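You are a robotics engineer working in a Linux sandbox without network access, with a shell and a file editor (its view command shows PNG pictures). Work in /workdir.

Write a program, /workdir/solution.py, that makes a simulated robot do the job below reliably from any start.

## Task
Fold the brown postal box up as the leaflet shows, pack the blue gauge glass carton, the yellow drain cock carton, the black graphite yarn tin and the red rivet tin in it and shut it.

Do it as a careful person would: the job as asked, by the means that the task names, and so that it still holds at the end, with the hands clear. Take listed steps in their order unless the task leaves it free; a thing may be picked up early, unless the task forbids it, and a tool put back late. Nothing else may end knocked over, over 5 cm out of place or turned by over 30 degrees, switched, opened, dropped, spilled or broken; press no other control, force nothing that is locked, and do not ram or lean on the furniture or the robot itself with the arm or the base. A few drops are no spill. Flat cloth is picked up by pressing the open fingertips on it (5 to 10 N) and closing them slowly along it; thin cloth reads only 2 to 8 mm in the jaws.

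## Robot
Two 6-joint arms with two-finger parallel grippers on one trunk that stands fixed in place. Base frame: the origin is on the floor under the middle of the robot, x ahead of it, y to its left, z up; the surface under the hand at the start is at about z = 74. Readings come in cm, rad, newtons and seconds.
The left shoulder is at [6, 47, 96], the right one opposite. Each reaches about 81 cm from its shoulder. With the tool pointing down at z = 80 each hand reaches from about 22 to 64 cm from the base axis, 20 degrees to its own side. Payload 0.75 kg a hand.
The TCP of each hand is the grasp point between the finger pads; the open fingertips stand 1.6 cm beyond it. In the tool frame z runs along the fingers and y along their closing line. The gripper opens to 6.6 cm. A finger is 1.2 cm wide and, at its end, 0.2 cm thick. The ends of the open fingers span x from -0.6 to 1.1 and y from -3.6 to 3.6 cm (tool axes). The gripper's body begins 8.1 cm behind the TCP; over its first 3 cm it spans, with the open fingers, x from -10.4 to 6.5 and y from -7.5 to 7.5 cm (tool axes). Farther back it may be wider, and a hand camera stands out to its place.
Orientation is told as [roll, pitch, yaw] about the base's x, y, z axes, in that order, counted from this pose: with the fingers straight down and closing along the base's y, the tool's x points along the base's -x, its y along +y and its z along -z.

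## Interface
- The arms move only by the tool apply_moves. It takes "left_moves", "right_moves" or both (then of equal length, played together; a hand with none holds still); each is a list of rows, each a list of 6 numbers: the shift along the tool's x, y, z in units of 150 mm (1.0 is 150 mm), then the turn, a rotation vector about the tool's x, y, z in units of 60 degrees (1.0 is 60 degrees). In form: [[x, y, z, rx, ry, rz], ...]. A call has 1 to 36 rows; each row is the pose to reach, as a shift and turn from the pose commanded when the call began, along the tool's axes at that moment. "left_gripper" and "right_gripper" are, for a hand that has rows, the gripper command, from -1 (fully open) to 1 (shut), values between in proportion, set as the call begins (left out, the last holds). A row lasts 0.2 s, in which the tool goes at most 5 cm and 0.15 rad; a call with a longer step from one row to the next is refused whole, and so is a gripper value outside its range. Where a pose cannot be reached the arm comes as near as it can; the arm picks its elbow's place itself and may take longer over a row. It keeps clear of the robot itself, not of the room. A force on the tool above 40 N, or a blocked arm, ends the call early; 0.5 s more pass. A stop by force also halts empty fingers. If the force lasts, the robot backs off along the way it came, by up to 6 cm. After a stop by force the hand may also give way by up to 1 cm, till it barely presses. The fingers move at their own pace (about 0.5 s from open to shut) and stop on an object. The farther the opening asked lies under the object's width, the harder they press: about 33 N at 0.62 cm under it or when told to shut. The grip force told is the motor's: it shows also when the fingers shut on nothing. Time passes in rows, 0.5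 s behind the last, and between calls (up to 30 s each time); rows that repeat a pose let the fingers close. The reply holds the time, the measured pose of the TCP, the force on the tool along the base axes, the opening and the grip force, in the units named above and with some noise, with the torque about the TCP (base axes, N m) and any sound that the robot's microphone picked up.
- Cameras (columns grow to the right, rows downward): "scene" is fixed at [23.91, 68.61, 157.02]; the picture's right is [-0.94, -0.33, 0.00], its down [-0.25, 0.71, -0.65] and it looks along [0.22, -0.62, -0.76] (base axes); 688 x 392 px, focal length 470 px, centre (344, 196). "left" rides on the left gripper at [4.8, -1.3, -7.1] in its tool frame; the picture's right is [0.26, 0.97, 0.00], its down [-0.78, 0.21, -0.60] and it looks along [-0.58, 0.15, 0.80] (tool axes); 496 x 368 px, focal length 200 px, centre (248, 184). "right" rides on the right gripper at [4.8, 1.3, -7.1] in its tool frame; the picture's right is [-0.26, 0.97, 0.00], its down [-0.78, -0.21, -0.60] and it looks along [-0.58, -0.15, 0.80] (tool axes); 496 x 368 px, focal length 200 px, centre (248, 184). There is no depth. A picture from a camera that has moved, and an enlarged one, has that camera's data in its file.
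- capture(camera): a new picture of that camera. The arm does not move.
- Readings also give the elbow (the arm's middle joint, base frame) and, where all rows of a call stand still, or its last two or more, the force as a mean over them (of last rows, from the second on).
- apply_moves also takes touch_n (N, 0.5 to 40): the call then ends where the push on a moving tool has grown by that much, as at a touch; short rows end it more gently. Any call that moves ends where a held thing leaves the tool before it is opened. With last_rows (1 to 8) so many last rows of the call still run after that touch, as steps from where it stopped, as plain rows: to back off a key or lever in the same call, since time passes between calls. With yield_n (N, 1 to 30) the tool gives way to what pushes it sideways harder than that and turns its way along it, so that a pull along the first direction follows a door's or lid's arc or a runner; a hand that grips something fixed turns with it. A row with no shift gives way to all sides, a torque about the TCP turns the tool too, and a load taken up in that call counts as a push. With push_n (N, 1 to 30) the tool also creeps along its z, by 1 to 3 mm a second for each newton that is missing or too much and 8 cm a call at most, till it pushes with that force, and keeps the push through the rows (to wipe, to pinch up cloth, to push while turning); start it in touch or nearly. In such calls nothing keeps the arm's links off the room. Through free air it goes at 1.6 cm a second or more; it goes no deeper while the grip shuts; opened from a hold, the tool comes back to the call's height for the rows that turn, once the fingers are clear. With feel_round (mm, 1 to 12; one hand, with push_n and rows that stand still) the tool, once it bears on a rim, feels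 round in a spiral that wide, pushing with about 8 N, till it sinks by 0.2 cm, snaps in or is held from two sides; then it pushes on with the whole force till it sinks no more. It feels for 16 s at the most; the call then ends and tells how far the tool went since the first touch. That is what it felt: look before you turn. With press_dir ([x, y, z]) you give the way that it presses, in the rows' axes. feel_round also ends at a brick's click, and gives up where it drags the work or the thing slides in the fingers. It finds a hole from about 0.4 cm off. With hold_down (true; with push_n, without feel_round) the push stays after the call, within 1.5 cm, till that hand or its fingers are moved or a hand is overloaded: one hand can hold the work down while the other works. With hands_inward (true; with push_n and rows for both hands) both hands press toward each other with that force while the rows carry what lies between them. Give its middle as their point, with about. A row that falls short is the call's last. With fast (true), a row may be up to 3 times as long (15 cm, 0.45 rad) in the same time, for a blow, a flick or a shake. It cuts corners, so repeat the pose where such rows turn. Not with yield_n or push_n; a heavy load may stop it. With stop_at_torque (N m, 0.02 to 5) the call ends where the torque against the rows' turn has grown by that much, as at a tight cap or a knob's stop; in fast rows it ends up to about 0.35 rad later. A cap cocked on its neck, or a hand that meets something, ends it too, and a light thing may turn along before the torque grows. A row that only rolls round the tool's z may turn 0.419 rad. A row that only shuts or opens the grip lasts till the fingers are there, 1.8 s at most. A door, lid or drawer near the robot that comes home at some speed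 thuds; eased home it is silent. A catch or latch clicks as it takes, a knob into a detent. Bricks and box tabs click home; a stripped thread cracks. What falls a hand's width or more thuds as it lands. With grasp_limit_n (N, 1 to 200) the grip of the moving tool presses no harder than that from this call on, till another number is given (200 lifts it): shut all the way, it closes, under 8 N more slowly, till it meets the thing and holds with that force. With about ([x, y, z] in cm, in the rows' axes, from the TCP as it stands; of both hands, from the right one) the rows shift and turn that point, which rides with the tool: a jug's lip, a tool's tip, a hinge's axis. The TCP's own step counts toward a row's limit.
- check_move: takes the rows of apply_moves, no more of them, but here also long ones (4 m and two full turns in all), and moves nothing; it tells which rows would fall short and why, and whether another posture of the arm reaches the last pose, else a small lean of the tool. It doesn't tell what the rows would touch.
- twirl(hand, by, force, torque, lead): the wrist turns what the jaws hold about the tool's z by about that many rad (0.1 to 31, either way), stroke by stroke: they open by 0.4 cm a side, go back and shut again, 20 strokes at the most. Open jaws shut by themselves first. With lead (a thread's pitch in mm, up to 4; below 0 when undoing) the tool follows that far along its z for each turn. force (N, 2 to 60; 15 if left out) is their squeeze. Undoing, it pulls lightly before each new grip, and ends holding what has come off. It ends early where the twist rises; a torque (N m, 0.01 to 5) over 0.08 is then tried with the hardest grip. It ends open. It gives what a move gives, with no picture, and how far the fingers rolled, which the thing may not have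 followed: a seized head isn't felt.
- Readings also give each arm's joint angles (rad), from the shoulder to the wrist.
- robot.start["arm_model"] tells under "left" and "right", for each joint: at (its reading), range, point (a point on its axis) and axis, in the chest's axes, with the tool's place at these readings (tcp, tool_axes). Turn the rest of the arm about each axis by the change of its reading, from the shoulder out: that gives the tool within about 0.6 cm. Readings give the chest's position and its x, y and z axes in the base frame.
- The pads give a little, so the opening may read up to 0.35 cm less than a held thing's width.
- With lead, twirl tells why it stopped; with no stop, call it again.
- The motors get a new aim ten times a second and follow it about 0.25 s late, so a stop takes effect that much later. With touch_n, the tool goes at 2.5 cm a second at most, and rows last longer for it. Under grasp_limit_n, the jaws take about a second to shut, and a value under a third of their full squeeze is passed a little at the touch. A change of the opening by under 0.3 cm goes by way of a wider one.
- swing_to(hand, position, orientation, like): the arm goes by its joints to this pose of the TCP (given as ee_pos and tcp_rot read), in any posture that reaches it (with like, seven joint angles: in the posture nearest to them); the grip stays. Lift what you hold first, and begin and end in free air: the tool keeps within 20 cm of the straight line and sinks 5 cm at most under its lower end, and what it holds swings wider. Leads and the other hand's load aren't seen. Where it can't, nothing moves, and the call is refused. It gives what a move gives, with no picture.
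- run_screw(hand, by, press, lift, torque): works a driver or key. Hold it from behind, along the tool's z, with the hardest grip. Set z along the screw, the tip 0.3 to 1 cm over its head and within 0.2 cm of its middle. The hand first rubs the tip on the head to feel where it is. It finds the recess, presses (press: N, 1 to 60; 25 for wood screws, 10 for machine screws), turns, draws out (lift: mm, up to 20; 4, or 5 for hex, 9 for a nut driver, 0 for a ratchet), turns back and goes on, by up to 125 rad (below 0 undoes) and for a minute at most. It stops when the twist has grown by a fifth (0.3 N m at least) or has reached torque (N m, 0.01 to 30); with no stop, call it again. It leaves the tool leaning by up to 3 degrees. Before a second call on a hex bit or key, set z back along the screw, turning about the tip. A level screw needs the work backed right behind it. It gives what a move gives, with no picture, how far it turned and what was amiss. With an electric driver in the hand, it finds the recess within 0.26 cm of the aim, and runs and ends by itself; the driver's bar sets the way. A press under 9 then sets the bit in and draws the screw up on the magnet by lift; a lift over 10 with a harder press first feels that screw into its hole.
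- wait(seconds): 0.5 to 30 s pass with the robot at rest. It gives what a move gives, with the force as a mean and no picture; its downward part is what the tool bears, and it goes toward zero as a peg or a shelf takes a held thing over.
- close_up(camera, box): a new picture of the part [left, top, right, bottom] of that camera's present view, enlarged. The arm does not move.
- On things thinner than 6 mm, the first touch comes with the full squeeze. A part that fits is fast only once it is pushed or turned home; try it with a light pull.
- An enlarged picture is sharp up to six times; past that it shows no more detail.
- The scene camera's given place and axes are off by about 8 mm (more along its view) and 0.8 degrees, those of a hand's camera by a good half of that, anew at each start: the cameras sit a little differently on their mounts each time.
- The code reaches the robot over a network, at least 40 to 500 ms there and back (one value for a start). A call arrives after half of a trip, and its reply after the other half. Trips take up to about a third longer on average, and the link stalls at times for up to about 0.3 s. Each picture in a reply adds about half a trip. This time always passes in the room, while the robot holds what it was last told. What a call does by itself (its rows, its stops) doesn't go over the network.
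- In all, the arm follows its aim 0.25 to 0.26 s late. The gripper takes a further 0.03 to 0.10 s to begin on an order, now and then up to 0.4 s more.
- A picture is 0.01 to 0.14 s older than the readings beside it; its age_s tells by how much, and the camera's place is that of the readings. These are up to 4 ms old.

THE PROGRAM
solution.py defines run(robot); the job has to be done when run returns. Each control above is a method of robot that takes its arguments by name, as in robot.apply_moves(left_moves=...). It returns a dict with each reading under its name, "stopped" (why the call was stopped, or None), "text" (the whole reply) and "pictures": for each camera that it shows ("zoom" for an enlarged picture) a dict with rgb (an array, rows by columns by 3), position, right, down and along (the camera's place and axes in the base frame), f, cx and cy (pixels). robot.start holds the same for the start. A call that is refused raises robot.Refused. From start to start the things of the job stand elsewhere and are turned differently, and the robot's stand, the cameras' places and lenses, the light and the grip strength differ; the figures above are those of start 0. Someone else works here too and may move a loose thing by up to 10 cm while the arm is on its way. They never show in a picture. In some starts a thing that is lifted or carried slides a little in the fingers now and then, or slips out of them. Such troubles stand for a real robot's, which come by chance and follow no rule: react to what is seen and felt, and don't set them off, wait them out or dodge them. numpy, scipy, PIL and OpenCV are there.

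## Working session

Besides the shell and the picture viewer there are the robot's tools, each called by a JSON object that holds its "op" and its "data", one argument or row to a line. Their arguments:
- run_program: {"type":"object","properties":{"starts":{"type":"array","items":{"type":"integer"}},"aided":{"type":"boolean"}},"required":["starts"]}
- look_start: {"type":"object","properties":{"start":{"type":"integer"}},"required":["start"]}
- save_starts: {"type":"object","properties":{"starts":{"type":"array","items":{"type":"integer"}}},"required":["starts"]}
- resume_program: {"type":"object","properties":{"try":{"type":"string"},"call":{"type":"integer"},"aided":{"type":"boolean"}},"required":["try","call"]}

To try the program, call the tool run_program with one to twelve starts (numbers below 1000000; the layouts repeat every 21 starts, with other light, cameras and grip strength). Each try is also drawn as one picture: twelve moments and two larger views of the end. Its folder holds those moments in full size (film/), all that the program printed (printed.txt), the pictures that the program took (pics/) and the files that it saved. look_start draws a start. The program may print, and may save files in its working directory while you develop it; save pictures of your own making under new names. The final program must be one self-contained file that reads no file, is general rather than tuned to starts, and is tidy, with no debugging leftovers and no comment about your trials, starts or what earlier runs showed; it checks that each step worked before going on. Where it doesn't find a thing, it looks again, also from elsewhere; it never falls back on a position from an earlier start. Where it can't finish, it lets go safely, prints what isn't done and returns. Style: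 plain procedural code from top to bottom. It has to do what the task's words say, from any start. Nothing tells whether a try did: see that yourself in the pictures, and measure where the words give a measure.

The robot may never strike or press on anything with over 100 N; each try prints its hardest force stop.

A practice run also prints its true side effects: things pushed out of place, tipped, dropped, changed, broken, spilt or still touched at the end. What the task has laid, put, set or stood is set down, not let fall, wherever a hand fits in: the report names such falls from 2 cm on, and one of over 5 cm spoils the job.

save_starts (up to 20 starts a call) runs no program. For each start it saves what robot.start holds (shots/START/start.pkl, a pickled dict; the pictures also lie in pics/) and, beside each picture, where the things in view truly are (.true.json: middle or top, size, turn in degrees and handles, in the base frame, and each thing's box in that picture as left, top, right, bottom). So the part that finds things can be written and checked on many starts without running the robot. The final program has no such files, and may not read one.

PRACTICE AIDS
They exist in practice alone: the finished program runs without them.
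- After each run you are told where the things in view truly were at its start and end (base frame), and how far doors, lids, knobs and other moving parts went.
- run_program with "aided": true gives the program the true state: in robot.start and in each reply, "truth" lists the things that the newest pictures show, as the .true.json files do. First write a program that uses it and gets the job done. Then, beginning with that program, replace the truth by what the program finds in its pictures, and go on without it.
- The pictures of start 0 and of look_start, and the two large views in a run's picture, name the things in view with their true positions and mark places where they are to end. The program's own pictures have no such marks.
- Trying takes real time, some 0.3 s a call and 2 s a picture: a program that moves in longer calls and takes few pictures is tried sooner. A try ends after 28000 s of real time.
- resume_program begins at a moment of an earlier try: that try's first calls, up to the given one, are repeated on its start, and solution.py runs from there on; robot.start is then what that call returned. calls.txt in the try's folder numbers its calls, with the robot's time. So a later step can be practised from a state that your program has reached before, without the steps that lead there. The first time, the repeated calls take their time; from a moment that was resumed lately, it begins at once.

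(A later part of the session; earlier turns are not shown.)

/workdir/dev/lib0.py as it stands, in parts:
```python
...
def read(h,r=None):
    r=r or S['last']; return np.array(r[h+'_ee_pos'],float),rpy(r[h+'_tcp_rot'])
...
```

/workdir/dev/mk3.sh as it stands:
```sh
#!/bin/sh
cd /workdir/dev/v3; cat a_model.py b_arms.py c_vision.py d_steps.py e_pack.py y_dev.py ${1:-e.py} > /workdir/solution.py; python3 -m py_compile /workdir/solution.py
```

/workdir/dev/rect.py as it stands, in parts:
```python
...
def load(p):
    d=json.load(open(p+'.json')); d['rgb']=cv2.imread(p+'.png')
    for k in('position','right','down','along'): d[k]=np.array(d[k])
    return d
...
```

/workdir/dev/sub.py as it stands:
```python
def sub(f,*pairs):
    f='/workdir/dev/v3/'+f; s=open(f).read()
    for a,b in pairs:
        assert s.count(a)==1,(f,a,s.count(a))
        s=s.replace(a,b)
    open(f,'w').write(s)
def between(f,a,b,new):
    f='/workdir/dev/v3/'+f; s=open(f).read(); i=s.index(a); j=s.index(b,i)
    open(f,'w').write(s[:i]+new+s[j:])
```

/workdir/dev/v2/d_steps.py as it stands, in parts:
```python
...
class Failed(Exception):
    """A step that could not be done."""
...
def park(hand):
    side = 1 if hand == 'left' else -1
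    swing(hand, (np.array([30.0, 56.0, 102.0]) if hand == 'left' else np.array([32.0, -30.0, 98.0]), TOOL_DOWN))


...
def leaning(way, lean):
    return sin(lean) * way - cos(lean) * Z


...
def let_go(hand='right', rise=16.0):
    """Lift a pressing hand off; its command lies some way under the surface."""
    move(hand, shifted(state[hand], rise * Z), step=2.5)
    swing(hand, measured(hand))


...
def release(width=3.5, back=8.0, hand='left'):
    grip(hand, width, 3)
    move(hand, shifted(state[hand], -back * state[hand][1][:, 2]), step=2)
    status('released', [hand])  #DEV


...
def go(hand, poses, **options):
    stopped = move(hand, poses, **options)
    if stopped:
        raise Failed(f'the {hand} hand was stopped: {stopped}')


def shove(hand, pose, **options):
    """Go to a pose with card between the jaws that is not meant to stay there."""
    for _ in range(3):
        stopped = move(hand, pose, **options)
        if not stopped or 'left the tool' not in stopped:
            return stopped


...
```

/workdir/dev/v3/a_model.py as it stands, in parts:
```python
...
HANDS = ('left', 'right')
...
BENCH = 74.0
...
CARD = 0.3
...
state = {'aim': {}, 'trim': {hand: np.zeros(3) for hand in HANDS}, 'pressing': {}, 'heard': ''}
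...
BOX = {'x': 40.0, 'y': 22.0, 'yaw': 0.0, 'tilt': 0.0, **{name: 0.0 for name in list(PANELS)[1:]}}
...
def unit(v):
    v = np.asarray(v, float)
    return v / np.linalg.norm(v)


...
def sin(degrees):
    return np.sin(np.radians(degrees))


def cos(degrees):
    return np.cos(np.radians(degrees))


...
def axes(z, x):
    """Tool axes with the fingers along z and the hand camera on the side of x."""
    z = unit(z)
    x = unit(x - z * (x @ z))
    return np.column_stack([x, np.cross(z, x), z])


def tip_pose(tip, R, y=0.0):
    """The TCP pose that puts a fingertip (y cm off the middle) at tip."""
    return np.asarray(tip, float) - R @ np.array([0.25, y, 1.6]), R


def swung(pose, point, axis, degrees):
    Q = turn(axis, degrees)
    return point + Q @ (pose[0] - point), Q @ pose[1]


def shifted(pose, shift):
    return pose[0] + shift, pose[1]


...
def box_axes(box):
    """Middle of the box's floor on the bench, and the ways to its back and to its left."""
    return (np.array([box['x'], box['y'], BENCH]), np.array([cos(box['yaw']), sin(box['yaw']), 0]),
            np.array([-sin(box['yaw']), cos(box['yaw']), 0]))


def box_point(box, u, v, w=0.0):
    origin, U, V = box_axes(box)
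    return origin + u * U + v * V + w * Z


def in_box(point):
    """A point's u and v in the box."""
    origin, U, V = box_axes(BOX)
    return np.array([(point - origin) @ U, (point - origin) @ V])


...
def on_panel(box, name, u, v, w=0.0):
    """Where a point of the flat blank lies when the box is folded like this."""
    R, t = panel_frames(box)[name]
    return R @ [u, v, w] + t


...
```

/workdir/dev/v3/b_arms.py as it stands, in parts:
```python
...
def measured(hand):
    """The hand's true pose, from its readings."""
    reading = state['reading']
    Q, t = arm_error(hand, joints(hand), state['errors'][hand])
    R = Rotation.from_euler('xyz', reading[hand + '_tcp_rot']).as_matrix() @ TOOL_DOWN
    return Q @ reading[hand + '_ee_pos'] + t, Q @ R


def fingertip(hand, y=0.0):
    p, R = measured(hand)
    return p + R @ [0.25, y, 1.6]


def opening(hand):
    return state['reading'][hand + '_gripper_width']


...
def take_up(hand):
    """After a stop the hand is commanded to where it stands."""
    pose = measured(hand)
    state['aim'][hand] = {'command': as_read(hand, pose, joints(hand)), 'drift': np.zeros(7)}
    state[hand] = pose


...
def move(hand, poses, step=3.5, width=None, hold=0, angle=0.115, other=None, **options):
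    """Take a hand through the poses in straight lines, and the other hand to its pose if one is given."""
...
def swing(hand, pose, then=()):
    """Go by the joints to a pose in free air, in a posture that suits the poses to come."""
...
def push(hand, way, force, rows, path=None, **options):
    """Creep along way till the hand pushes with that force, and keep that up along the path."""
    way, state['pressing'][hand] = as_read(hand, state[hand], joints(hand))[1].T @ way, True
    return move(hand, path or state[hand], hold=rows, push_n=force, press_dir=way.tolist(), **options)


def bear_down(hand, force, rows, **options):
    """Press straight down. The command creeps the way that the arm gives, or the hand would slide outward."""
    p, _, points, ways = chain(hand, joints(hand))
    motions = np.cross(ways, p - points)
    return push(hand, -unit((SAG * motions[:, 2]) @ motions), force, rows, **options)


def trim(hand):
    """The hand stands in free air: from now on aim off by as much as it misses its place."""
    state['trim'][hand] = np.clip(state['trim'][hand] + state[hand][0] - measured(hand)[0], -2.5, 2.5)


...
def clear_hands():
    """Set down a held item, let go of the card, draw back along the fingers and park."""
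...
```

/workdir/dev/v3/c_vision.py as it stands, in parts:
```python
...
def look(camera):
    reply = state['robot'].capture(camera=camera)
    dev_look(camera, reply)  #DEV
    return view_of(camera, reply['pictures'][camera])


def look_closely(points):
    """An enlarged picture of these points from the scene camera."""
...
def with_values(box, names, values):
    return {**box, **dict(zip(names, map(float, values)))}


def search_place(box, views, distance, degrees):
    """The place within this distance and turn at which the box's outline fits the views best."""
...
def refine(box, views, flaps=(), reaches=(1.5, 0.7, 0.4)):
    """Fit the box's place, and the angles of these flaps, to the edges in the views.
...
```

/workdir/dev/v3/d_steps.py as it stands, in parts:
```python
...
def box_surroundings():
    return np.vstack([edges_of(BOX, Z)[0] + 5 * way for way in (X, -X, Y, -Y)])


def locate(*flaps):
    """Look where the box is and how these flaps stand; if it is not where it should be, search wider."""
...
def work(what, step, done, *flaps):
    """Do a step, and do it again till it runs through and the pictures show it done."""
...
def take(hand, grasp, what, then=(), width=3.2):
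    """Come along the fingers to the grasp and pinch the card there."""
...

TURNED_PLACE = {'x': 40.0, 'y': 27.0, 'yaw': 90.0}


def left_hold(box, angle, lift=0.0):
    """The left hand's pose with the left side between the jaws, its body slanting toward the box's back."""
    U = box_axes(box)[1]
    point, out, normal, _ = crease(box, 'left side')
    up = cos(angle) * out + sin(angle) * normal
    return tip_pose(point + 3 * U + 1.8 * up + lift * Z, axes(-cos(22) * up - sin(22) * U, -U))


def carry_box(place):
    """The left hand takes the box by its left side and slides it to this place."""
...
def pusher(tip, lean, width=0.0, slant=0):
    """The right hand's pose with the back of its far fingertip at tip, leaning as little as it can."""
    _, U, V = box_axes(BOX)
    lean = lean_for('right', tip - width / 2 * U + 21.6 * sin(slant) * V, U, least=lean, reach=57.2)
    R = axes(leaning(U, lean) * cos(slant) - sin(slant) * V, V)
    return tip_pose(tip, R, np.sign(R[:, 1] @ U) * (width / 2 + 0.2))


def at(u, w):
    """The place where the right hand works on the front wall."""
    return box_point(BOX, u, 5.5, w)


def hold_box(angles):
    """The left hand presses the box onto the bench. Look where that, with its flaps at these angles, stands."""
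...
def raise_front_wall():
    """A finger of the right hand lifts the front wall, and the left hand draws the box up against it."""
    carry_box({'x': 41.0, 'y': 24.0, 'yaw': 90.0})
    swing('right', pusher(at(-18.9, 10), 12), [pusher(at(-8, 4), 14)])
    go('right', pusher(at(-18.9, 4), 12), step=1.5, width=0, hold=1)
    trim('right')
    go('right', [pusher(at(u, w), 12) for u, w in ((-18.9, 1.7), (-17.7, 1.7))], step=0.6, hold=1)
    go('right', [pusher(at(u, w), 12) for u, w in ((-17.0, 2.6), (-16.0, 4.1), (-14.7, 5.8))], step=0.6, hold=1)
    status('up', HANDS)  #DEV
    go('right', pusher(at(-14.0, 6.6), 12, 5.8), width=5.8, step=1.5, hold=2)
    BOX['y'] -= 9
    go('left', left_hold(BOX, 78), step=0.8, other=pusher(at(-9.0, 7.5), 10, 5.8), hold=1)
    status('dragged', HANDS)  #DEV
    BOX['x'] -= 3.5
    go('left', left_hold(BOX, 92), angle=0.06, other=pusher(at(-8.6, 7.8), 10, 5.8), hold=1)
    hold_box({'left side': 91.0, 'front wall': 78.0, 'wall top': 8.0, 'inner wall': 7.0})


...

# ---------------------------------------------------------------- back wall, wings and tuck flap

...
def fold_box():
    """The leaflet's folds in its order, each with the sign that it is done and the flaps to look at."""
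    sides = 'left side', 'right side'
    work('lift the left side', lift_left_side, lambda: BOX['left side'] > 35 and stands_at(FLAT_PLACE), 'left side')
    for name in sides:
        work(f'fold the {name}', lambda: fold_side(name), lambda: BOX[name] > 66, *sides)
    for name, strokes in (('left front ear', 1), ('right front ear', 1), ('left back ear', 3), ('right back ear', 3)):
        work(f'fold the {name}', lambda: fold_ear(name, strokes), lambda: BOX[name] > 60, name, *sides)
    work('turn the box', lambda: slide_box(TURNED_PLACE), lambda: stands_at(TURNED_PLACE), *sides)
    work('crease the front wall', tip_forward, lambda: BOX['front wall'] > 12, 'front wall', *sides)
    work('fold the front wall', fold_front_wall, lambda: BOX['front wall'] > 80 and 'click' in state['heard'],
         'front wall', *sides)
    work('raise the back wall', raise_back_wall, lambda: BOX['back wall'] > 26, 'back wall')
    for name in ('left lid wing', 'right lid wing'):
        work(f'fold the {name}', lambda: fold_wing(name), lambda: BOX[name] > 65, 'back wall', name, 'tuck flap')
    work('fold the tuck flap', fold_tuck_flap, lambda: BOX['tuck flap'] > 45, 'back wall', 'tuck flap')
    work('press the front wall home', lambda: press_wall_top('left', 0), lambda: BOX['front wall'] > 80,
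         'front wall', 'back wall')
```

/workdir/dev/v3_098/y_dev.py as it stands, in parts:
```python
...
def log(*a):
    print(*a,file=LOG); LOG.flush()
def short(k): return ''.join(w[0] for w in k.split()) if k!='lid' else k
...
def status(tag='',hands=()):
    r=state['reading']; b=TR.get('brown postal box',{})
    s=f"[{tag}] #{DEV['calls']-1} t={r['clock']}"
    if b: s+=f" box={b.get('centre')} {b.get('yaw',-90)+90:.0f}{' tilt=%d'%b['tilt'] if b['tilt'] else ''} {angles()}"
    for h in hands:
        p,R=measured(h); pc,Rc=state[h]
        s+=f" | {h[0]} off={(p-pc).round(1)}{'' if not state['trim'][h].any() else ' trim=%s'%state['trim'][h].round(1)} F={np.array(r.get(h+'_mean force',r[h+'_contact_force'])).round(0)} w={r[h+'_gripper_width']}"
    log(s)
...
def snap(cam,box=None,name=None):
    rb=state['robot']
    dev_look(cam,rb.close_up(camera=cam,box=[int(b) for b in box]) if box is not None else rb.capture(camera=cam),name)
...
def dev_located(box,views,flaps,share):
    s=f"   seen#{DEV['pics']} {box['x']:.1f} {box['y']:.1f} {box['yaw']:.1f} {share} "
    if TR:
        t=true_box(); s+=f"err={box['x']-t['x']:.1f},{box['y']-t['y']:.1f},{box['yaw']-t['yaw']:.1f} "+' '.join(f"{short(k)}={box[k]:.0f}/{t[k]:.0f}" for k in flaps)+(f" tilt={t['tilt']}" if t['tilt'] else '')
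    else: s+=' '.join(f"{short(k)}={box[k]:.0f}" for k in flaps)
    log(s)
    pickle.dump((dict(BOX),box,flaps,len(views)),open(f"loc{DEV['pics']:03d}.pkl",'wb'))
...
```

View /tmp/a.png

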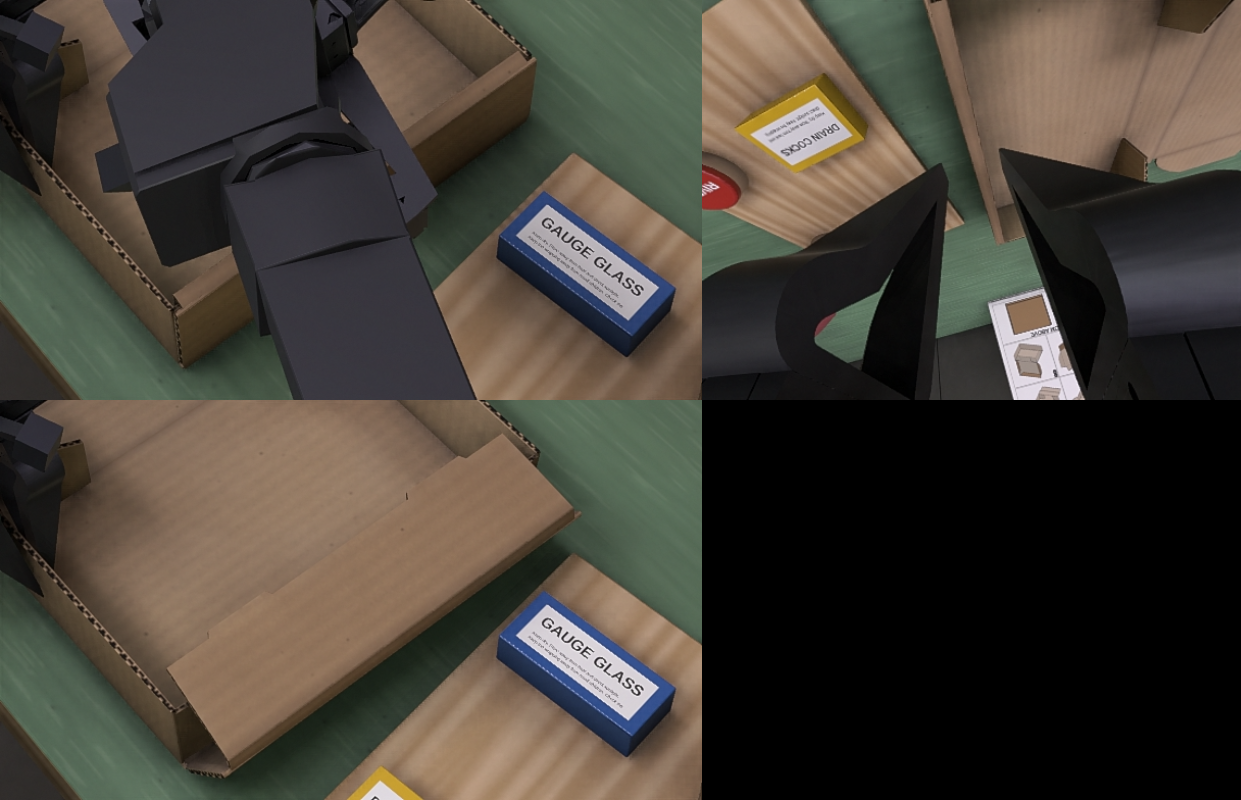

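```bash
cd /workdir; cat > dev/v3/e.py <<'EOF'
RESUME='/workdir/runs/111_start52'
def setup():
    st=pickle.load(open(RESUME+'/states.pkl','rb')); k=min(st,key=lambda c:abs(c-463.6))
    a,b,c,d=pickle.loads(st[k]); BOX.update(d); state.update(a)
    for h in HANDS: take_up(h)
    state['heard']=''
    BOX.update(x=37.2,y=15.1,yaw=90.9)
def st2(tag):
    tip=fingertip('right')
    log(tag,' '.join(f"{short(k)}={TR[k]['now']:.1f}" for k in ('front wall','wall top','inner wall')),'tip',in_box(tip).round(2),round(tip[2]-BENCH,2),'w',opening('right'),'F',np.round(state['reading'].get('right_mean force',state['reading']['right_contact_force'])),state['heard'],TR['brown postal box']['centre'],TR['brown postal box']['tilt'])
def body(robot):
    setup()
    U=box_axes(BOX)[1]
    snap('scene')
    take('right', pusher(at(-7.2, 1.8), 0, 0, 12), 'front wall', width=3.0)
    st2('taken')
    for squeeze in (30,15,11,8):
        push('right', unit(-Z - 0.35 * U), 12, 6, width=0, grasp_limit_n=squeeze); st2(f'seat {squeeze}')
        if 'click' in state['heard']: return
    for squeeze in (15,11,8):
        push('right', unit(-Z - 0.35 * U), 22, 6, width=0, grasp_limit_n=squeeze); st2(f'seat hard {squeeze}')
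        if 'click' in state['heard']: return
EOF
sh dev/mk3.sh; grep -h -E "seated|astride -7.2|pinched\] .*\| r|click" runs/09[1-4]_start*/log.txt runs/10*_start*/log.txt | sed -E 's/ (lbe|rbe|ls|rs|lfe|rfe)=[0-9]+//g; s/box=\[[^]]*\]//; s/\| l [^|]*//; s/trim=\[[^]]*\] //g; s/ +/ /g' | cut -c1-140 | head -70
```

```text
[astride -7.2 12] #235 t=478.6 92 tilt=6 fw=90 wt=70 iw=110 bw=-2 | r off=[-0.7 0.3 0.3] F=[ 7. 18. -4.] w=0.8
[seated] #236 t=480.7 92 tilt=7 fw=90 wt=74 iw=106 bw=-2 | r off=[-0.7 0.3 0.1] F=[ 4. 13. 6.] w=0.83
 text ['heard: click, click']
[seated] #237 t=482.9 92 tilt=7 fw=90 wt=80 iw=100 bw=-2 | r off=[-0.6 0.4 -0. ] F=[ 0. 6. 15.] w=0.86
[astride -7.2 12] #224 t=460.1 94 tilt=7 fw=90 wt=70 iw=110 | r off=[0. 0.3 0.3] F=[ 0. -0. -0.] w=0.84
 text ['heard: click, click']
[seated] #225 t=462.2 94 tilt=8 fw=90 wt=80 iw=100 | r off=[ 0.1 0.5 -0.1] F=[ 3. 7. 10.] w=0.87
[astride -7.2 12] #224 t=478.4 96 tilt=7 fw=89 wt=96 iw=63 | r off=[0.8 0.9 2.5] F=[ -5. -15. 14.] w=1.5
[seated] #225 t=480.6 96 tilt=7 fw=89 wt=96 iw=63 | r off=[0.7 0.9 2.5] F=[ 1. -1. 15.] w=1.51
[seated] #226 t=482.9 96 tilt=7 fw=89 wt=96 iw=62 | r off=[0.7 0.9 2.5] F=[ -4. -12. 14.] w=1.52
[seated] #227 t=485.1 96 tilt=7 fw=89 wt=96 iw=62 | r off=[0.7 0.9 2.5] F=[-3. -9. 15.] w=1.52
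[astride -7.2 12] #280 t=585.2 94 tilt=10 fw=69 wt=71 iw=46 bw=-2 | r off=[0.4 1.7 4.2] F=[ 3. 9. 13.] w=0.0
[seated] #281 t=587.5 94 tilt=10 fw=70 wt=69 iw=49 bw=-2 | r off=[0.4 1.7 4.2] F=[ 3. 10. 14.] w=0.0
[seated] #282 t=589.7 94 tilt=10 fw=70 wt=69 iw=49 bw=-2 | r off=[0.4 1.7 4.2] F=[ 2. 7. 15.] w=0.0
[seated] #283 t=592.0 94 tilt=10 fw=71 wt=68 iw=50 bw=-2 | r off=[0.4 1.8 4.2] F=[ 2. 7. 15.] w=0.0
[astride -7.2 12] #336 t=690.6 93 tilt=8 fw=78 wt=73 iw=40 bw=-2 | r off=[0.2 1.9 4.6] F=[ -6. -12. 13.] w=0.0
[seated] #337 t=692.9 93 tilt=8 fw=78 wt=73 iw=40 bw=-2 | r off=[0.2 1.9 4.6] F=[-2. -1. 14.] w=0.0
[seated] #338 t=695.2 93 tilt=8 fw=78 wt=73 iw=40 bw=-2 | r off=[0.2 1.9 4.6] F=[-2. -3. 15.] w=0.0
[seated] #339 t=697.4 93 tilt=8 fw=78 wt=73 iw=40 bw=-2 | r off=[0.2 1.9 4.6] F=[-2. -3. 15.] w=0.0
[astride -7.2 12] #392 t=795.6 93 tilt=8 fw=75 wt=73 iw=44 bw=-2 | r off=[0.1 2. 4.5] F=[ 4. 14. 13.] w=0.02
[seated] #393 t=797.9 92 tilt=8 fw=75 wt=73 iw=44 bw=-2 | r off=[0.1 2. 4.3] F=[ 4. 14. 14.] w=0.02
[seated] #394 t=800.2 92 tilt=9 fw=75 wt=73 iw=44 bw=-2 | r off=[0.1 2. 4.3] F=[ 2. 11. 15.] w=0.02
[seated] #395 t=802.4 92 tilt=9 fw=75 wt=73 iw=44 bw=-2 | r off=[0.1 2. 4.3] F=[ 1. 8. 15.] w=0.02
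[astride -7.2 12] #226 t=482.5 94 tilt=7 fw=90 wt=70 iw=110 bw=-2 | r off=[-0.5 0.5 0.7] F=[ -8. -17. 5.] w=0.84
[seated] #227 t=484.7 93 tilt=8 fw=90 wt=73 iw=107 bw=-2 | r off=[-0.5 0.6 0.4] F=[ 2. 7. 13.] w=0.86
 text ['heard: click, click']
[seated] #228 t=487.0 94 tilt=8 fw=90 wt=80 iw=101 bw=-2 | r off=[-0.5 0.7 0.4] F=[ 1. 6. 15.] w=0.87
[astride -7.2 12] #218 t=409.8 94 tilt=7 fw=90 wt=70 iw=110 bw=-2 | r off=[-0.5 0.6 0.5] F=[ 4. 11. -1.] w=0.83
[seated] #219 t=411.9 94 tilt=8 fw=90 wt=70 iw=110 bw=-2 | r off=[-0.5 0.6 0.4] F=[ 4. 12. 9.] w=0.82
[seated] #220 t=413.9 94 tilt=8 fw=90 wt=71 iw=110 bw=-2 | r off=[-0.4 0.7 0.4] F=[ 1. 5. 16.] w=0.82
[seated] #221 t=415.9 94 tilt=8 fw=90 wt=71 iw=109 bw=-2 | r off=[-0.4 0.7 0.4] F=[ 2. 7. 15.] w=0.82
 text ['heard: click, click']
[astride -7.2 12] #217 t=471.3 93 tilt=7 fw=90 wt=71 iw=109 bw=-2 | r off=[-0.5 0.3 0.4] F=[ 2. 6. -0.] w=0.85
[seated] #218 t=473.6 93 tilt=7 fw=90 wt=78 iw=102 bw=-2 | r off=[-0.4 0.4 0.3] F=[ 3. 8. 10.] w=0.85
 text ['heard: click, click']
[seated] #219 t=475.9 93 tilt=7 fw=90 wt=80 iw=100 bw=-2 | r off=[-0.3 0.5 0.2] F=[ 1. 5. 15.] w=0.89
[astride -7.2 12] #220 t=421.8 94 tilt=7 fw=90 wt=69 iw=111 bw=-2 | r off=[-0.2 0.3 0.8] F=[-2. -5. 2.] w=0.82
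[seated] #221 t=423.8 94 tilt=8 fw=90 wt=79 iw=102 bw=-2 | r off=[-0.1 0.5 0.5] F=[ 1. 5. 11.] w=0.85
 text ['heard: click, click']
[seated] #222 t=425.9 94 tilt=8 fw=90 wt=79 iw=101 bw=-2 | r off=[-0.1 0.5 0.5] F=[-2. -3. 15.] w=0.89
[astride -7.2 12] #220 t=424.4 94 tilt=8 fw=90 wt=71 iw=109 bw=-2 | r off=[-0.2 0.4 0.5] F=[-4. -9. -0.] w=0.89
 text ['heard: click, click']
[seated] #221 t=426.5 94 tilt=9 fw=90 wt=80 iw=101 bw=-2 | r off=[-0.1 0.5 0.2] F=[ 3. 8. 10.] w=0.9
[astride -7.2 12] #216 t=485.2 93 tilt=7 fw=90 wt=69 iw=111 bw=-2 | r off=[-0.3 0.2 0.1] F=[ -8. -22. 4.] w=0.81
[seated] #217 t=487.6 93 tilt=8 fw=90 wt=76 iw=104 bw=-2 | r off=[-0.2 0.5 -0.2] F=[ 2. 4. 11.] w=0.84
 text ['heard: click, click']
[seated] #218 t=489.9 93 tilt=8 fw=90 wt=80 iw=100 bw=-2 | r off=[-0.2 0.5 -0.2] F=[ 1. 5. 15.] w=0.85
[astride -7.2 12] #217 t=501.1 94 tilt=5 fw=90 wt=69 iw=111 bw=-2 | r off=[0. 0.2 1.4] F=[ -9. -20. -3.] w=0.82
[seated] #218 t=503.5 95 tilt=9 fw=90 wt=75 iw=105 bw=-2 | r off=[-0. 0.6 0.7] F=[3. 8. 5.] w=0.89
 text ['heard: click, click']
[seated] #219 t=505.9 95 tilt=9 fw=90 wt=80 iw=100 bw=-2 | r off=[0.1 0.7 0.4] F=[ 1. 6. 14.] w=0.89
[astride -7.2 12] #338 t=675.3 94 tilt=8 fw=90 wt=71 iw=109 | r off=[-0.6 0.3 -0. ] F=[ 9. 22. -3.] w=0.82
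 text ['heard: click, click']
[seated] #339 t=677.6 94 tilt=8 fw=90 wt=80 iw=100 | r off=[-0.5 0.4 -0.2] F=[ 4. 12. 8.] w=0.85
[astride -7.2 12] #316 t=630.3 93 tilt=5 fw=90 wt=71 iw=109 bw=-2 | r off=[-0.7 0.3 -0.1] F=[ -8. -20. 4.] w=0.83
[seated] #317 t=632.4 93 tilt=5 fw=90 wt=78 iw=103 bw=-2 | r off=[-0.6 0.5 -0.3] F=[ 1. 6. 13.] w=0.88
[seated] #318 t=634.6 93 tilt=5 fw=90 wt=80 iw=101 bw=-2 | r off=[-0.5 0.5 -0.5] F=[ 2. 7. 14.] w=0.92
 text ['heard: click, click']
[seated] #319 t=636.7 93 tilt=5 fw=90 wt=80 iw=100 bw=-2 | r off=[-0.5 0.5 -0.5] F=[-1. 1. 15.] w=0.93
[astride -7.2 12] #230 t=446.1 93 tilt=7 fw=90 wt=70 iw=110 | r off=[-0.5 0.5 0.5] F=[-1. -1. 5.] w=0.85
[seated] #231 t=448.3 93 tilt=8 fw=90 wt=77 iw=103 | r off=[-0.5 0.6 0.2] F=[ 2. 7. 12.] w=0.85
 text ['heard: click, click']
[seated] #232 t=450.4 93 tilt=8 fw=90 wt=80 iw=101 | r off=[-0.5 0.7 0.2] F=[ 1. 5. 15.] w=0.85
```

{"op": "resume_program", "data": {
  "try": "110_start52",
  "call": 254,
  "aided": true
}}

```text
start 52: the program ran to its end; ended at 484 s after 9 calls; force stops 0; side effects: post box front is still touched; post box inner is still touched; post box left side is still touched; picture: runs/113_start52/film.png
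truly, at the start (base frame, cm): brown postal box middle [42.6, 28.2, 74.1], turned -63.0 degrees; blue gauge glass carton middle [43.2, -1.3, 76.0], turned -82.0 degrees; brown postal box inside top [42.8, 28.2, 74.3], turned -63.0 degrees; yellow drain cock carton middle [31.6, -2.5, 76.0], turned -82.0 degrees; black graphite yarn tin middle [44.5, -10.4, 75.9], turned -82.0 degrees; red rivet tin middle [32.9, -11.6, 75.9], turned -82.0 degrees; order board middle [37.6, -5.9, 74.5], turned -82.0 degrees; brown postal box front wall middle [33.6, 23.6, 74.1], turned to -0.0 degrees (shut 90.0, open 0.0); brown postal box wall top middle [31.2, 22.3, 74.1], turned to -0.0 degrees (shut 90.0, open 0.0); brown postal box right front ear middle [39.2, 12.3, 74.1], turned to -0.0 degrees (shut 90.0, open 0.0); brown postal box inner wall middle [28.8, 21.1, 74.1], turned to -0.0 degrees (shut 90.0, open 0.0); brown postal box right side middle [48.3, 17.0, 74.1], turned to 0.0 degrees (shut 90.0, open 0.0); brown postal box left front ear middle [27.8, 34.7, 74.1], turned to -0.0 degrees (shut 90.0, open 0.0); brown postal box left side middle [36.9, 39.4, 74.1], turned to 0.0 degrees (shut 90.0, open 0.0); brown postal box back wall middle [51.6, 32.7, 74.1], turned to -0.0 degrees (shut 90.0, open 0.0); brown postal box right back ear middle [57.2, 21.5, 74.1], turned to 0.0 degrees (shut 90.0, open 0.0)
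truly, at the end (base frame, cm): brown postal box middle [37.5, 14.9, 74.1], turned 1.0 degrees; blue gauge glass carton middle [43.2, -1.3, 76.0], turned -82.0 degrees; brown postal box inside top [37.5, 15.0, 74.3], turned 1.0 degrees; yellow drain cock carton middle [31.6, -2.5, 76.0], turned -82.0 degrees; black graphite yarn tin middle [44.5, -10.4, 75.9], turned -82.0 degrees; red rivet tin middle [32.9, -11.6, 75.9], turned -82.0 degrees; brown postal box left front ear middle [30.4, 7.4, 76.6], turned to 89.6 degrees (shut 90.0, open 0.0); brown postal box left side middle [27.3, 14.7, 76.6], turned to 88.7 degrees (shut 90.0, open 0.0); brown postal box left back ear middle [29.9, 22.0, 76.6], turned to 91.2 degrees (shut 90.0, open 0.0); brown postal box front wall middle [37.6, 7.2, 76.6], turned to 89.6 degrees (shut 90.0, open 0.0); brown postal box inner wall middle [37.6, 7.8, 76.7], turned to 100.1 degrees (shut 90.0, open 0.0); brown postal box wall top middle [37.6, 7.5, 79.0], turned to 80.3 degrees (shut 90.0, open 0.0); brown postal box back wall middle [37.4, 24.9, 74.2], turned to 0.2 degrees (shut 90.0, open 0.0); order board middle [37.6, -5.9, 74.5], turned -82.0 degrees; brown postal box left lid wing middle [25.7, 34.6, 74.2], turned to 0.1 degrees (shut 90.0, open 0.0); brown postal box right side middle [47.7, 15.0, 76.6], turned to 88.7 degrees (shut 90.0, open 0.0)
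truly, parts that move: brown postal box front wall turns from 90 (shut) to 0 (open) degrees: -0 at the start, -0 to 89.9 on the way, 89.6 at the end; brown postal box wall top turns from 90 (shut) to 0 (open) degrees: -0 at the start, -0 to 80.3 on the way, 80.3 at the end; brown postal box right front ear turns from 90 (shut) to 0 (open) degrees: -0 at the start, -0 to -0 on the way, -0 at the end; brown postal box inner wall turns from 90 (shut) to 0 (open) degrees: -0 at the start, -0 to 109.1 on the way, 100.1 at the end; brown postal box right side turns from 90 (shut) to 0 (open) degrees: 0 at the start, 0 to 88.7 on the way, 88.7 at the end; brown postal box left front ear turns from 90 (shut) to 0 (open) degrees: -0 at the start, -0 to 89.6 on the way, 89.6 at the end; brown postal box left side turns from 90 (shut) to 0 (open) degrees: 0 at the start, 0 to 88.9 on the way, 88.7 at the end; brown postal box back wall turns from 90 (shut) to 0 (open) degrees: -0 at the start, -0 to 0.3 on the way, 0.2 at the end
```

```bash
cd /workdir; cat runs/113_start52/log.txt | cut -c1-200
```

```text
resumed 468.1 468.1
taken fw=89.8 wt=69.8 iw=108.3 tip [-7.35  5.54] 1.66 w 0.97 F [ -5. -11.   3.]  [37.4, 14.7, 74.2] 0
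seat 30 fw=89.9 wt=71.0 iw=109.1 tip [-7.36  5.43] 1.64 w 0.92 F [-1.  2. 15.]  [37.5, 14.8, 74.1] 0
seat 15 fw=89.8 wt=73.1 iw=107.1 tip [-7.35  5.39] 1.62 w 0.96 F [-0.  3. 16.]  [37.5, 14.8, 74.1] 0
seat 11 fw=89.7 wt=77.7 iw=102.6 tip [-7.33  5.36] 1.52 w 0.95 F [-1.  1. 15.]  [37.5, 14.8, 74.1] 0
seat 8 fw=89.6 wt=78.8 iw=101.6 tip [-7.33  5.22] 1.12 w 0.98 F [-1.  1. 13.]  [37.5, 14.8, 74.1] 0
seat hard 15 fw=89.6 wt=80.3 iw=100.1 tip [-7.33  5.08] 0.55 w 0.98 F [ 0.  3. 19.] heard: click, click [37.5, 14.9, 74.1] 0
end 483.8 real=17
```

```bash
cd /workdir; grep -h -E "^\[pressed\]" runs/09[0-4]_start*/log.txt runs/10*_start*/log.txt | sed -E 's/.* (wt=[0-9]+ iw=[0-9]+).*\| ([lr]) off.*/\2 \1/' | sort | uniq -c
cp -r dev/v3 dev/v3_final2
python3 - <<'EOF'
exec(open('/workdir/dev/sub.py').read())
between('d_steps.py','def hold_box(angles):','def raise_front_wall():','''def hold_box():
    """The left hand presses the box onto the bench. Look where that stands."""
    bear_down('left', 14, 5, hold_down=True)
    status('held', HANDS)  #DEV
    views = [look('left'), look_closely(box_surroundings())]
    box = refine(search_place({**BOX, 'left side': 91.0}, views, 3, 7.5), views)[0]
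    dev_located(box, views, (), 0)  #DEV
    BOX.update({key: box[key] for key in ('x', 'y', 'yaw')})


''')
EOF
sed -n '/^def hold_box/,/^def raise_front/p' dev/v3/d_steps.py; cat dev/sub.py
```

```text
      6 l wt=90 iw=89
      1 l wt=90 iw=90
      5 l wt=91 iw=88
      1 r wt=74 iw=46
      1 r wt=75 iw=44
      1 r wt=76 iw=44
      1 r wt=76 iw=46
      3 r wt=79 iw=100
      9 r wt=80 iw=99
      1 r wt=84 iw=95
def hold_box():
    """The left hand presses the box onto the bench. Look where that stands."""
    bear_down('left', 14, 5, hold_down=True)
    status('held', HANDS)  #DEV
    views = [look('left'), look_closely(box_surroundings())]
    box = refine(search_place({**BOX, 'left side': 91.0}, views, 3, 7.5), views)[0]
    dev_located(box, views, (), 0)  #DEV
    BOX.update({key: box[key] for key in ('x', 'y', 'yaw')})


def raise_front_wall():
def sub(f,*pairs):
    f='/workdir/dev/v3/'+f; s=open(f).read()
    for a,b in pairs:
        assert s.count(a)==1,(f,a,s.count(a))
        s=s.replace(a,b)
    open(f,'w').write(s)
def between(f,a,b,new):
    f='/workdir/dev/v3/'+f; s=open(f).read(); i=s.index(a); j=s.index(b,i)
    open(f,'w').write(s[:i]+new+s[j:])
```

```bash
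cd /workdir; python3 - <<'EOF'
exec(open('/workdir/dev/sub.py').read())
between('d_steps.py',"    hold_box({'left side': 91.0, 'front wall': 78.0","# ---------------------------------------------------------------- back wall",'''    BOX.update({'front wall': 78.0, 'wall top': 8.0, 'inner wall': 7.0})
    hold_box()


def bend_inner_wall():
    """The far finger bends the inner wall over the ears."""
    def on_inner_wall(angles, far, lean):
        return pusher(on_panel(with_values(BOX, FRONT, angles), 'inner wall', -13.14 - far, 5.5, -CARD / 2), lean, 5.8)

    trim('right')
    go('right', [on_inner_wall(angles, 3.6, 10) for angles in ((88, 15, 10), (90, 30, 20))], step=0.6, hold=1)
    status('bent', HANDS)  #DEV
    go('right', [on_inner_wall(angles, 3.5, 14) for angles in ((90, 44, 34), (90, 54, 42))], step=0.6, hold=1)
    status('over', HANDS)  #DEV


def push_wall_upright():
    """The front wall has been rolled before and has sprung back: the near finger pushes it upright again."""
    def near_finger(u, lean):
        return pusher(at(u + 6 * cos(lean), 2.6 + 6 * sin(lean)), lean, 5.8)

    carry_box({'x': 38.0, 'y': 15.3, 'yaw': 90.0})
    go('left', left_hold(BOX, 92), hold=1)
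    hold_box()
    swing('right', shifted(near_finger(-12.5, 38), 9 * Z), [pusher(at(-7, 1), 0, 0, 12)])
    go('right', shifted(near_finger(-12.5, 38), 2 * Z), step=1.5, width=5.8, hold=1)
    trim('right')
    go('right', [near_finger(u, lean) for u, lean in ((-12.5, 38), (-9.3, 38), (-8.0, 25))], step=0.6, hold=1)
    status('upright', HANDS)  #DEV


def squeeze_front_wall():
    """Both fingers come down astride the front wall and squeeze it, while the left hand tips the box
    so that they press low on the inner wall."""
    V = box_axes(BOX)[2]

    def astride(tilt, u, w, **options):
        tip = on_panel({**BOX, 'tilt': tilt * 0.7}, 'base', u, 5.5, w)
        held = swung(left_hold(BOX, 91, 0.4), box_point(BOX, -7.8, 0), V, -tilt)
        held = swung(held, held[0], V, tilt / 2)
        shove('right', pusher(tip, 0, 0, 12), width=0, step=0.6, hold=4, other=held, **options)
        status(f'astride {u} {tilt}', HANDS)  #DEV

    for u, w, lean, width, slant in ((-3.6, 4.0, 12, 4.9, 0), (-4.1, 3.3, 6, 4.3, 4), (-3.9, 2.4, 0, 4.6, 12),
                                     (-4.6, 1.2, 0, 4.0, 12)):
        shove('right', pusher(at(u, w), lean, width, slant), width=width, step=0.6, hold=1)
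        status(f'down {w}', HANDS)  #DEV
    for _ in range(4):
        shove('right', pusher(at(-7.0, 0.9), 0, 0, 12), width=0, hold=4)
        status('squeezed', HANDS)  #DEV
        if fingertip('right')[2] < BENCH + 2.3:
            astride(12, -7.0, 0.3, grasp_limit_n=13)
            astride(25, -7.1, 0.0)
            astride(25, -7.3, 0.3, grasp_limit_n=200)
            astride(12, -7.2, 0.8)
            if opening('right') < 1.1:
                return
        shove('right', pusher(at(-5.0, 1.0), 0, 3.4, 12), width=3.4, hold=3, other=left_hold(BOX, 91))
        status('reopened', HANDS)  #DEV
    raise Failed('the inner wall does not go down')


def seat_inner_wall():
    """The jaws drag the inner wall down till its tabs click into the floor. They squeeze less and less,
    so as to slide on the outer wall, and take a new hold higher up if they have slid down in vain."""
    for _ in range(4):
        for squeeze in (15, 13, 11, 9, 7):
            push('right', unit(-Z - 0.35 * box_axes(BOX)[1]), 13, 6, width=0, grasp_limit_n=squeeze)
            status(f"seated {fingertip('right')[2] - BENCH:.2f}", HANDS)  #DEV
            if 'click' in state['heard']:
                return
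        move('right', state['right'], width=1.3, hold=3, grasp_limit_n=200)
        swing('right', measured('right'))
        shove('right', pusher(at(-7.3, 2.2), 0, 0, 12), step=0.6, hold=1, other=left_hold(BOX, 91))
        move('right', state['right'], width=0, hold=4)
        status('new hold', HANDS)  #DEV
    raise Failed('the tabs do not click home')


def fold_front_wall():
    """Raise the front wall, roll the inner wall over the ears, and press it down till it clicks."""
    if BOX['inner wall'] < 30:
        raise_front_wall()
        bend_inner_wall()
    else:
        push_wall_upright()
    BOX.update(zip(FRONT, (52.0, 51.0, 62.0)))  # as it springs back if it is let go too soon
    state['heard'] = ''
    squeeze_front_wall()
    seat_inner_wall()
    BOX.update(zip(FRONT, (90.0, 80.0, 100.0)))
    BOX.update({'left side': 89.0, 'right side': 89.0, 'left front ear': 90.0, 'right front ear': 90.0})
    move('right', state['right'], width=2.5, hold=3, grasp_limit_n=200)
    let_go('right', 10)
    move('left', left_hold(BOX, 90), hold=1)
    release('left', 2.2)
    park('right')


def press_wall_top():
    """Press the inner wall right down into its slots."""
    U = box_axes(BOX)[1]
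    pose = tip_pose(box_point(BOX, -6.85, 0, 5.2), axes(leaning(U, -6), -U))
    swing('left', shifted(pose, 7 * Z))
    go('left', shifted(pose, 1.5 * Z), step=1.5, width=0, hold=1)
    trim('left')
    go('left', shifted(pose, 0.2 * Z), hold=1)
    bear_down('left', 20, 9)
    status('pressed', ['left'])  #DEV
    let_go('left', 12)


''')
sub('d_steps.py',("TURNED_PLACE = {'x': 40.0, 'y': 27.0, 'yaw': 90.0}\n","TURNED_PLACE = {'x': 40.0, 'y': 27.0, 'yaw': 90.0}\nFRONT = 'front wall', 'wall top', 'inner wall'\n"),
("""    work('fold the front wall', fold_front_wall, lambda: BOX['front wall'] > 80 and 'click' in state['heard'],
         'front wall', *sides)
""","""    work('fold the front wall', fold_front_wall, lambda: BOX['front wall'] > 80, 'front wall', *sides)
"""),
("""    work('press the front wall home', lambda: press_wall_top('left', 0), lambda: BOX['front wall'] > 80,
         'front wall', 'back wall')
""","""    work('press the front wall home', press_wall_top, lambda: BOX['front wall'] > 80, 'front wall', 'back wall')
"""))
EOF
cat >> dev/v3/e.py <<'EOF'
def body(robot):
    setup(); state['pressing']['left']=True
    snap('scene')
    take('right', pusher(at(-7.2, 1.4), 0, 0, 12), 'front wall', width=3.0)
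    release('right', 3.0)
    BOX.update(zip(FRONT, (52.0, 51.0, 62.0)))
    clear_hands()
    sides = 'left side', 'right side'
    locate('front wall',*sides)
    work('fold the front wall', fold_front_wall, lambda: BOX['front wall'] > 80, 'front wall', *sides)
EOF
sh dev/mk3.sh
```

```text
(no output)
```

{"op": "resume_program", "data": {
  "try": "110_start52",
  "call": 254,
  "aided": true
}}

```text
start 52: the program crashed; ended at 578 s after 73 calls; force stops 1, the hardest at 41 N; side effects: post box is still touched; post box front is still touched; post box inner is still touched; post box left side is still touched; post box left back ear is still touched; picture: runs/114_start52/film.png
truly, at the start (base frame, cm): brown postal box middle [42.6, 28.2, 74.1], turned -63.0 degrees; blue gauge glass carton middle [43.2, -1.3, 76.0], turned -82.0 degrees; brown postal box inside top [42.8, 28.2, 74.3], turned -63.0 degrees; yellow drain cock carton middle [31.6, -2.5, 76.0], turned -82.0 degrees; black graphite yarn tin middle [44.5, -10.4, 75.9], turned -82.0 degrees; red rivet tin middle [32.9, -11.6, 75.9], turned -82.0 degrees; order board middle [37.6, -5.9, 74.5], turned -82.0 degrees; brown postal box front wall middle [33.6, 23.6, 74.1], turned to -0.0 degrees (shut 90.0, open 0.0); brown postal box wall top middle [31.2, 22.3, 74.1], turned to -0.0 degrees (shut 90.0, open 0.0); brown postal box right front ear middle [39.2, 12.3, 74.1], turned to -0.0 degrees (shut 90.0, open 0.0); brown postal box inner wall middle [28.8, 21.1, 74.1], turned to -0.0 degrees (shut 90.0, open 0.0); brown postal box right side middle [48.3, 17.0, 74.1], turned to 0.0 degrees (shut 90.0, open 0.0); brown postal box left front ear middle [27.8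, 34.7, 74.1], turned to -0.0 degrees (shut 90.0, open 0.0); brown postal box left side middle [36.9, 39.4, 74.1], turned to 0.0 degrees (shut 90.0, open 0.0); brown postal box back wall middle [51.6, 32.7, 74.1], turned to -0.0 degrees (shut 90.0, open 0.0); brown postal box right back ear middle [57.2, 21.5, 74.1], turned to 0.0 degrees (shut 90.0, open 0.0)
truly, at the end (base frame, cm): brown postal box middle [38.4, 13.4, 76.3], turned 3.0 degrees; blue gauge glass carton middle [43.2, -1.3, 76.0], turned -82.0 degrees; brown postal box inside top [38.4, 13.6, 76.5], turned 3.0 degrees; yellow drain cock carton middle [31.5, -2.3, 76.0], turned -86.0 degrees; black graphite yarn tin middle [44.5, -10.4, 75.9], turned -82.0 degrees; red rivet tin middle [32.9, -11.6, 75.9], turned -82.0 degrees; brown postal box left front ear middle [31.5, 5.4, 77.1], turned to 90.0 degrees (shut 90.0, open 0.0); brown postal box left side middle [28.3, 12.4, 79.0], turned to 89.1 degrees (shut 90.0, open 0.0); brown postal box left back ear middle [30.5, 20.4, 81.0], turned to 70.1 degrees (shut 90.0, open 0.0); brown postal box front wall middle [38.7, 5.5, 76.8], turned to 90.5 degrees (shut 90.0, open 0.0); brown postal box inner wall middle [38.7, 6.0, 77.2], turned to 111.5 degrees (shut 90.0, open 0.0); brown postal box wall top middle [38.8, 5.2, 79.3], turned to 68.5 degrees (shut 90.0, open 0.0); brown postal box back wall middle [38.0, 23.2, 78.8], turned to -2.1 degrees (shut 90.0, open 0.0); order board middle [37.6, -5.9, 74.5], turned -82.0 degrees; brown postal box right front ear middle [46.0, 6.1, 76.7], turned to 90.0 degrees (shut 90.0, open 0.0); brown postal box left lid wing middle [26.0, 32.3, 81.2], turned to 1.4 degrees (shut 90.0, open 0.0)
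truly, parts that move: brown postal box front wall turns from 90 (shut) to 0 (open) degrees: -0 at the start, -0 to 90.5 on the way, 90.5 at the end; brown postal box wall top turns from 90 (shut) to 0 (open) degrees: -0 at the start, -0 to 70.5 on the way, 68.5 at the end; brown postal box right front ear turns from 90 (shut) to 0 (open) degrees: -0 at the start, -0 to 111.8 on the way, 90 at the end; brown postal box inner wall turns from 90 (shut) to 0 (open) degrees: -0 at the start, -0 to 117.3 on the way, 111.5 at the end; brown postal box right side turns from 90 (shut) to 0 (open) degrees: 0 at the start, 0 to 88.3 on the way, 79 at the end; brown postal box left front ear turns from 90 (shut) to 0 (open) degrees: -0 at the start, -0 to 90 on the way, 90 at the end; brown postal box left side turns from 90 (shut) to 0 (open) degrees: 0 at the start, 0 to 91.1 on the way, 89.1 at the end; brown postal box back wall turns from 90 (shut) to 0 (open) degrees: -0 at the start, -2.1 to 1.3 on the way, -2.1 at the end
 it found no way there; nothing moved
Traceback (most recent call last):
  File "solution.py", line 899, in work
    step()
    ~~~~^^
  File "solution.py", line 1305, in fold_front_wall
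    seat_inner_wall()
    ~~~~~~~~~~~~~~~^^
  File "solution.py", line 1288, in seat_inner_wall
    swing('right', measured('right'))
    ~~~~~^^^^^^^^^^^^^^^^^^^^^^^^^^^^
  File "solution.py", line 379, in swing
    note(state['robot'].swing_to(hand=hand, position=p.tolist(), orientation=orientation.tolist(),
         ~~~~~~~~~~~~~~~~~~~~~~~^^^^^^^^^^^^^^^^^^^^^^^^^^^^^^^^^^^^^^^^^^^^^^^^^^^^^^^^^^^^^^^^^^
Refused: it found no way there; nothing moved

During handling of the above exception, another exception occurred:

Traceback (most recent call last):
  File "solution.py", line 1794, in run
    body(robot)
    ~~~~^^^^^^^
  File "solution.py", line 1829, in body
    work('fold the front wall', fold_front_wall, lambda: BOX['front wall'] > 80, 'front wall', *sides)
    ~~~~^^^^^^^^^^^^^^^^^^^^^^^^^^^^^^^^^^^^^^^^^^^^^^^^^^^^^^^^^^^^^^^^^^^^^^^^^^^^^^^^^^^^^^^^^^^^^^
  File "solution.py", line 906, in work
    clear_hands()
    ~~~~~~~~~~~^^
  File "solution.py", line 461, in clear_hands
    release(hand, max(opening(hand), 3.0), 8)
    ~~~~~~~^^^^^^^^^^^^^^^^^^^^^^^^^^^^^^^^^^
  File "solution.py", line 435, in release
    swing(hand, measured(hand))
    ~~~~~^^^^^^^^^^^^^^^^^^^^^^
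  File "solution.py", line 379, in swing
    note(state['robot'].swing_to(hand=hand, position=p.tolist(), orientation=orientation.tolist(),
         ~~~~~~~~~~~~~~~~~~~~~~~^^^^^^^^^^^^^^^^^^^^^^^^^^^^^^^^^^^^^^^^^^^^^^^^^^^^^^^^^^^^^^^^^^
Refused: it found no way there; nothing moved
```

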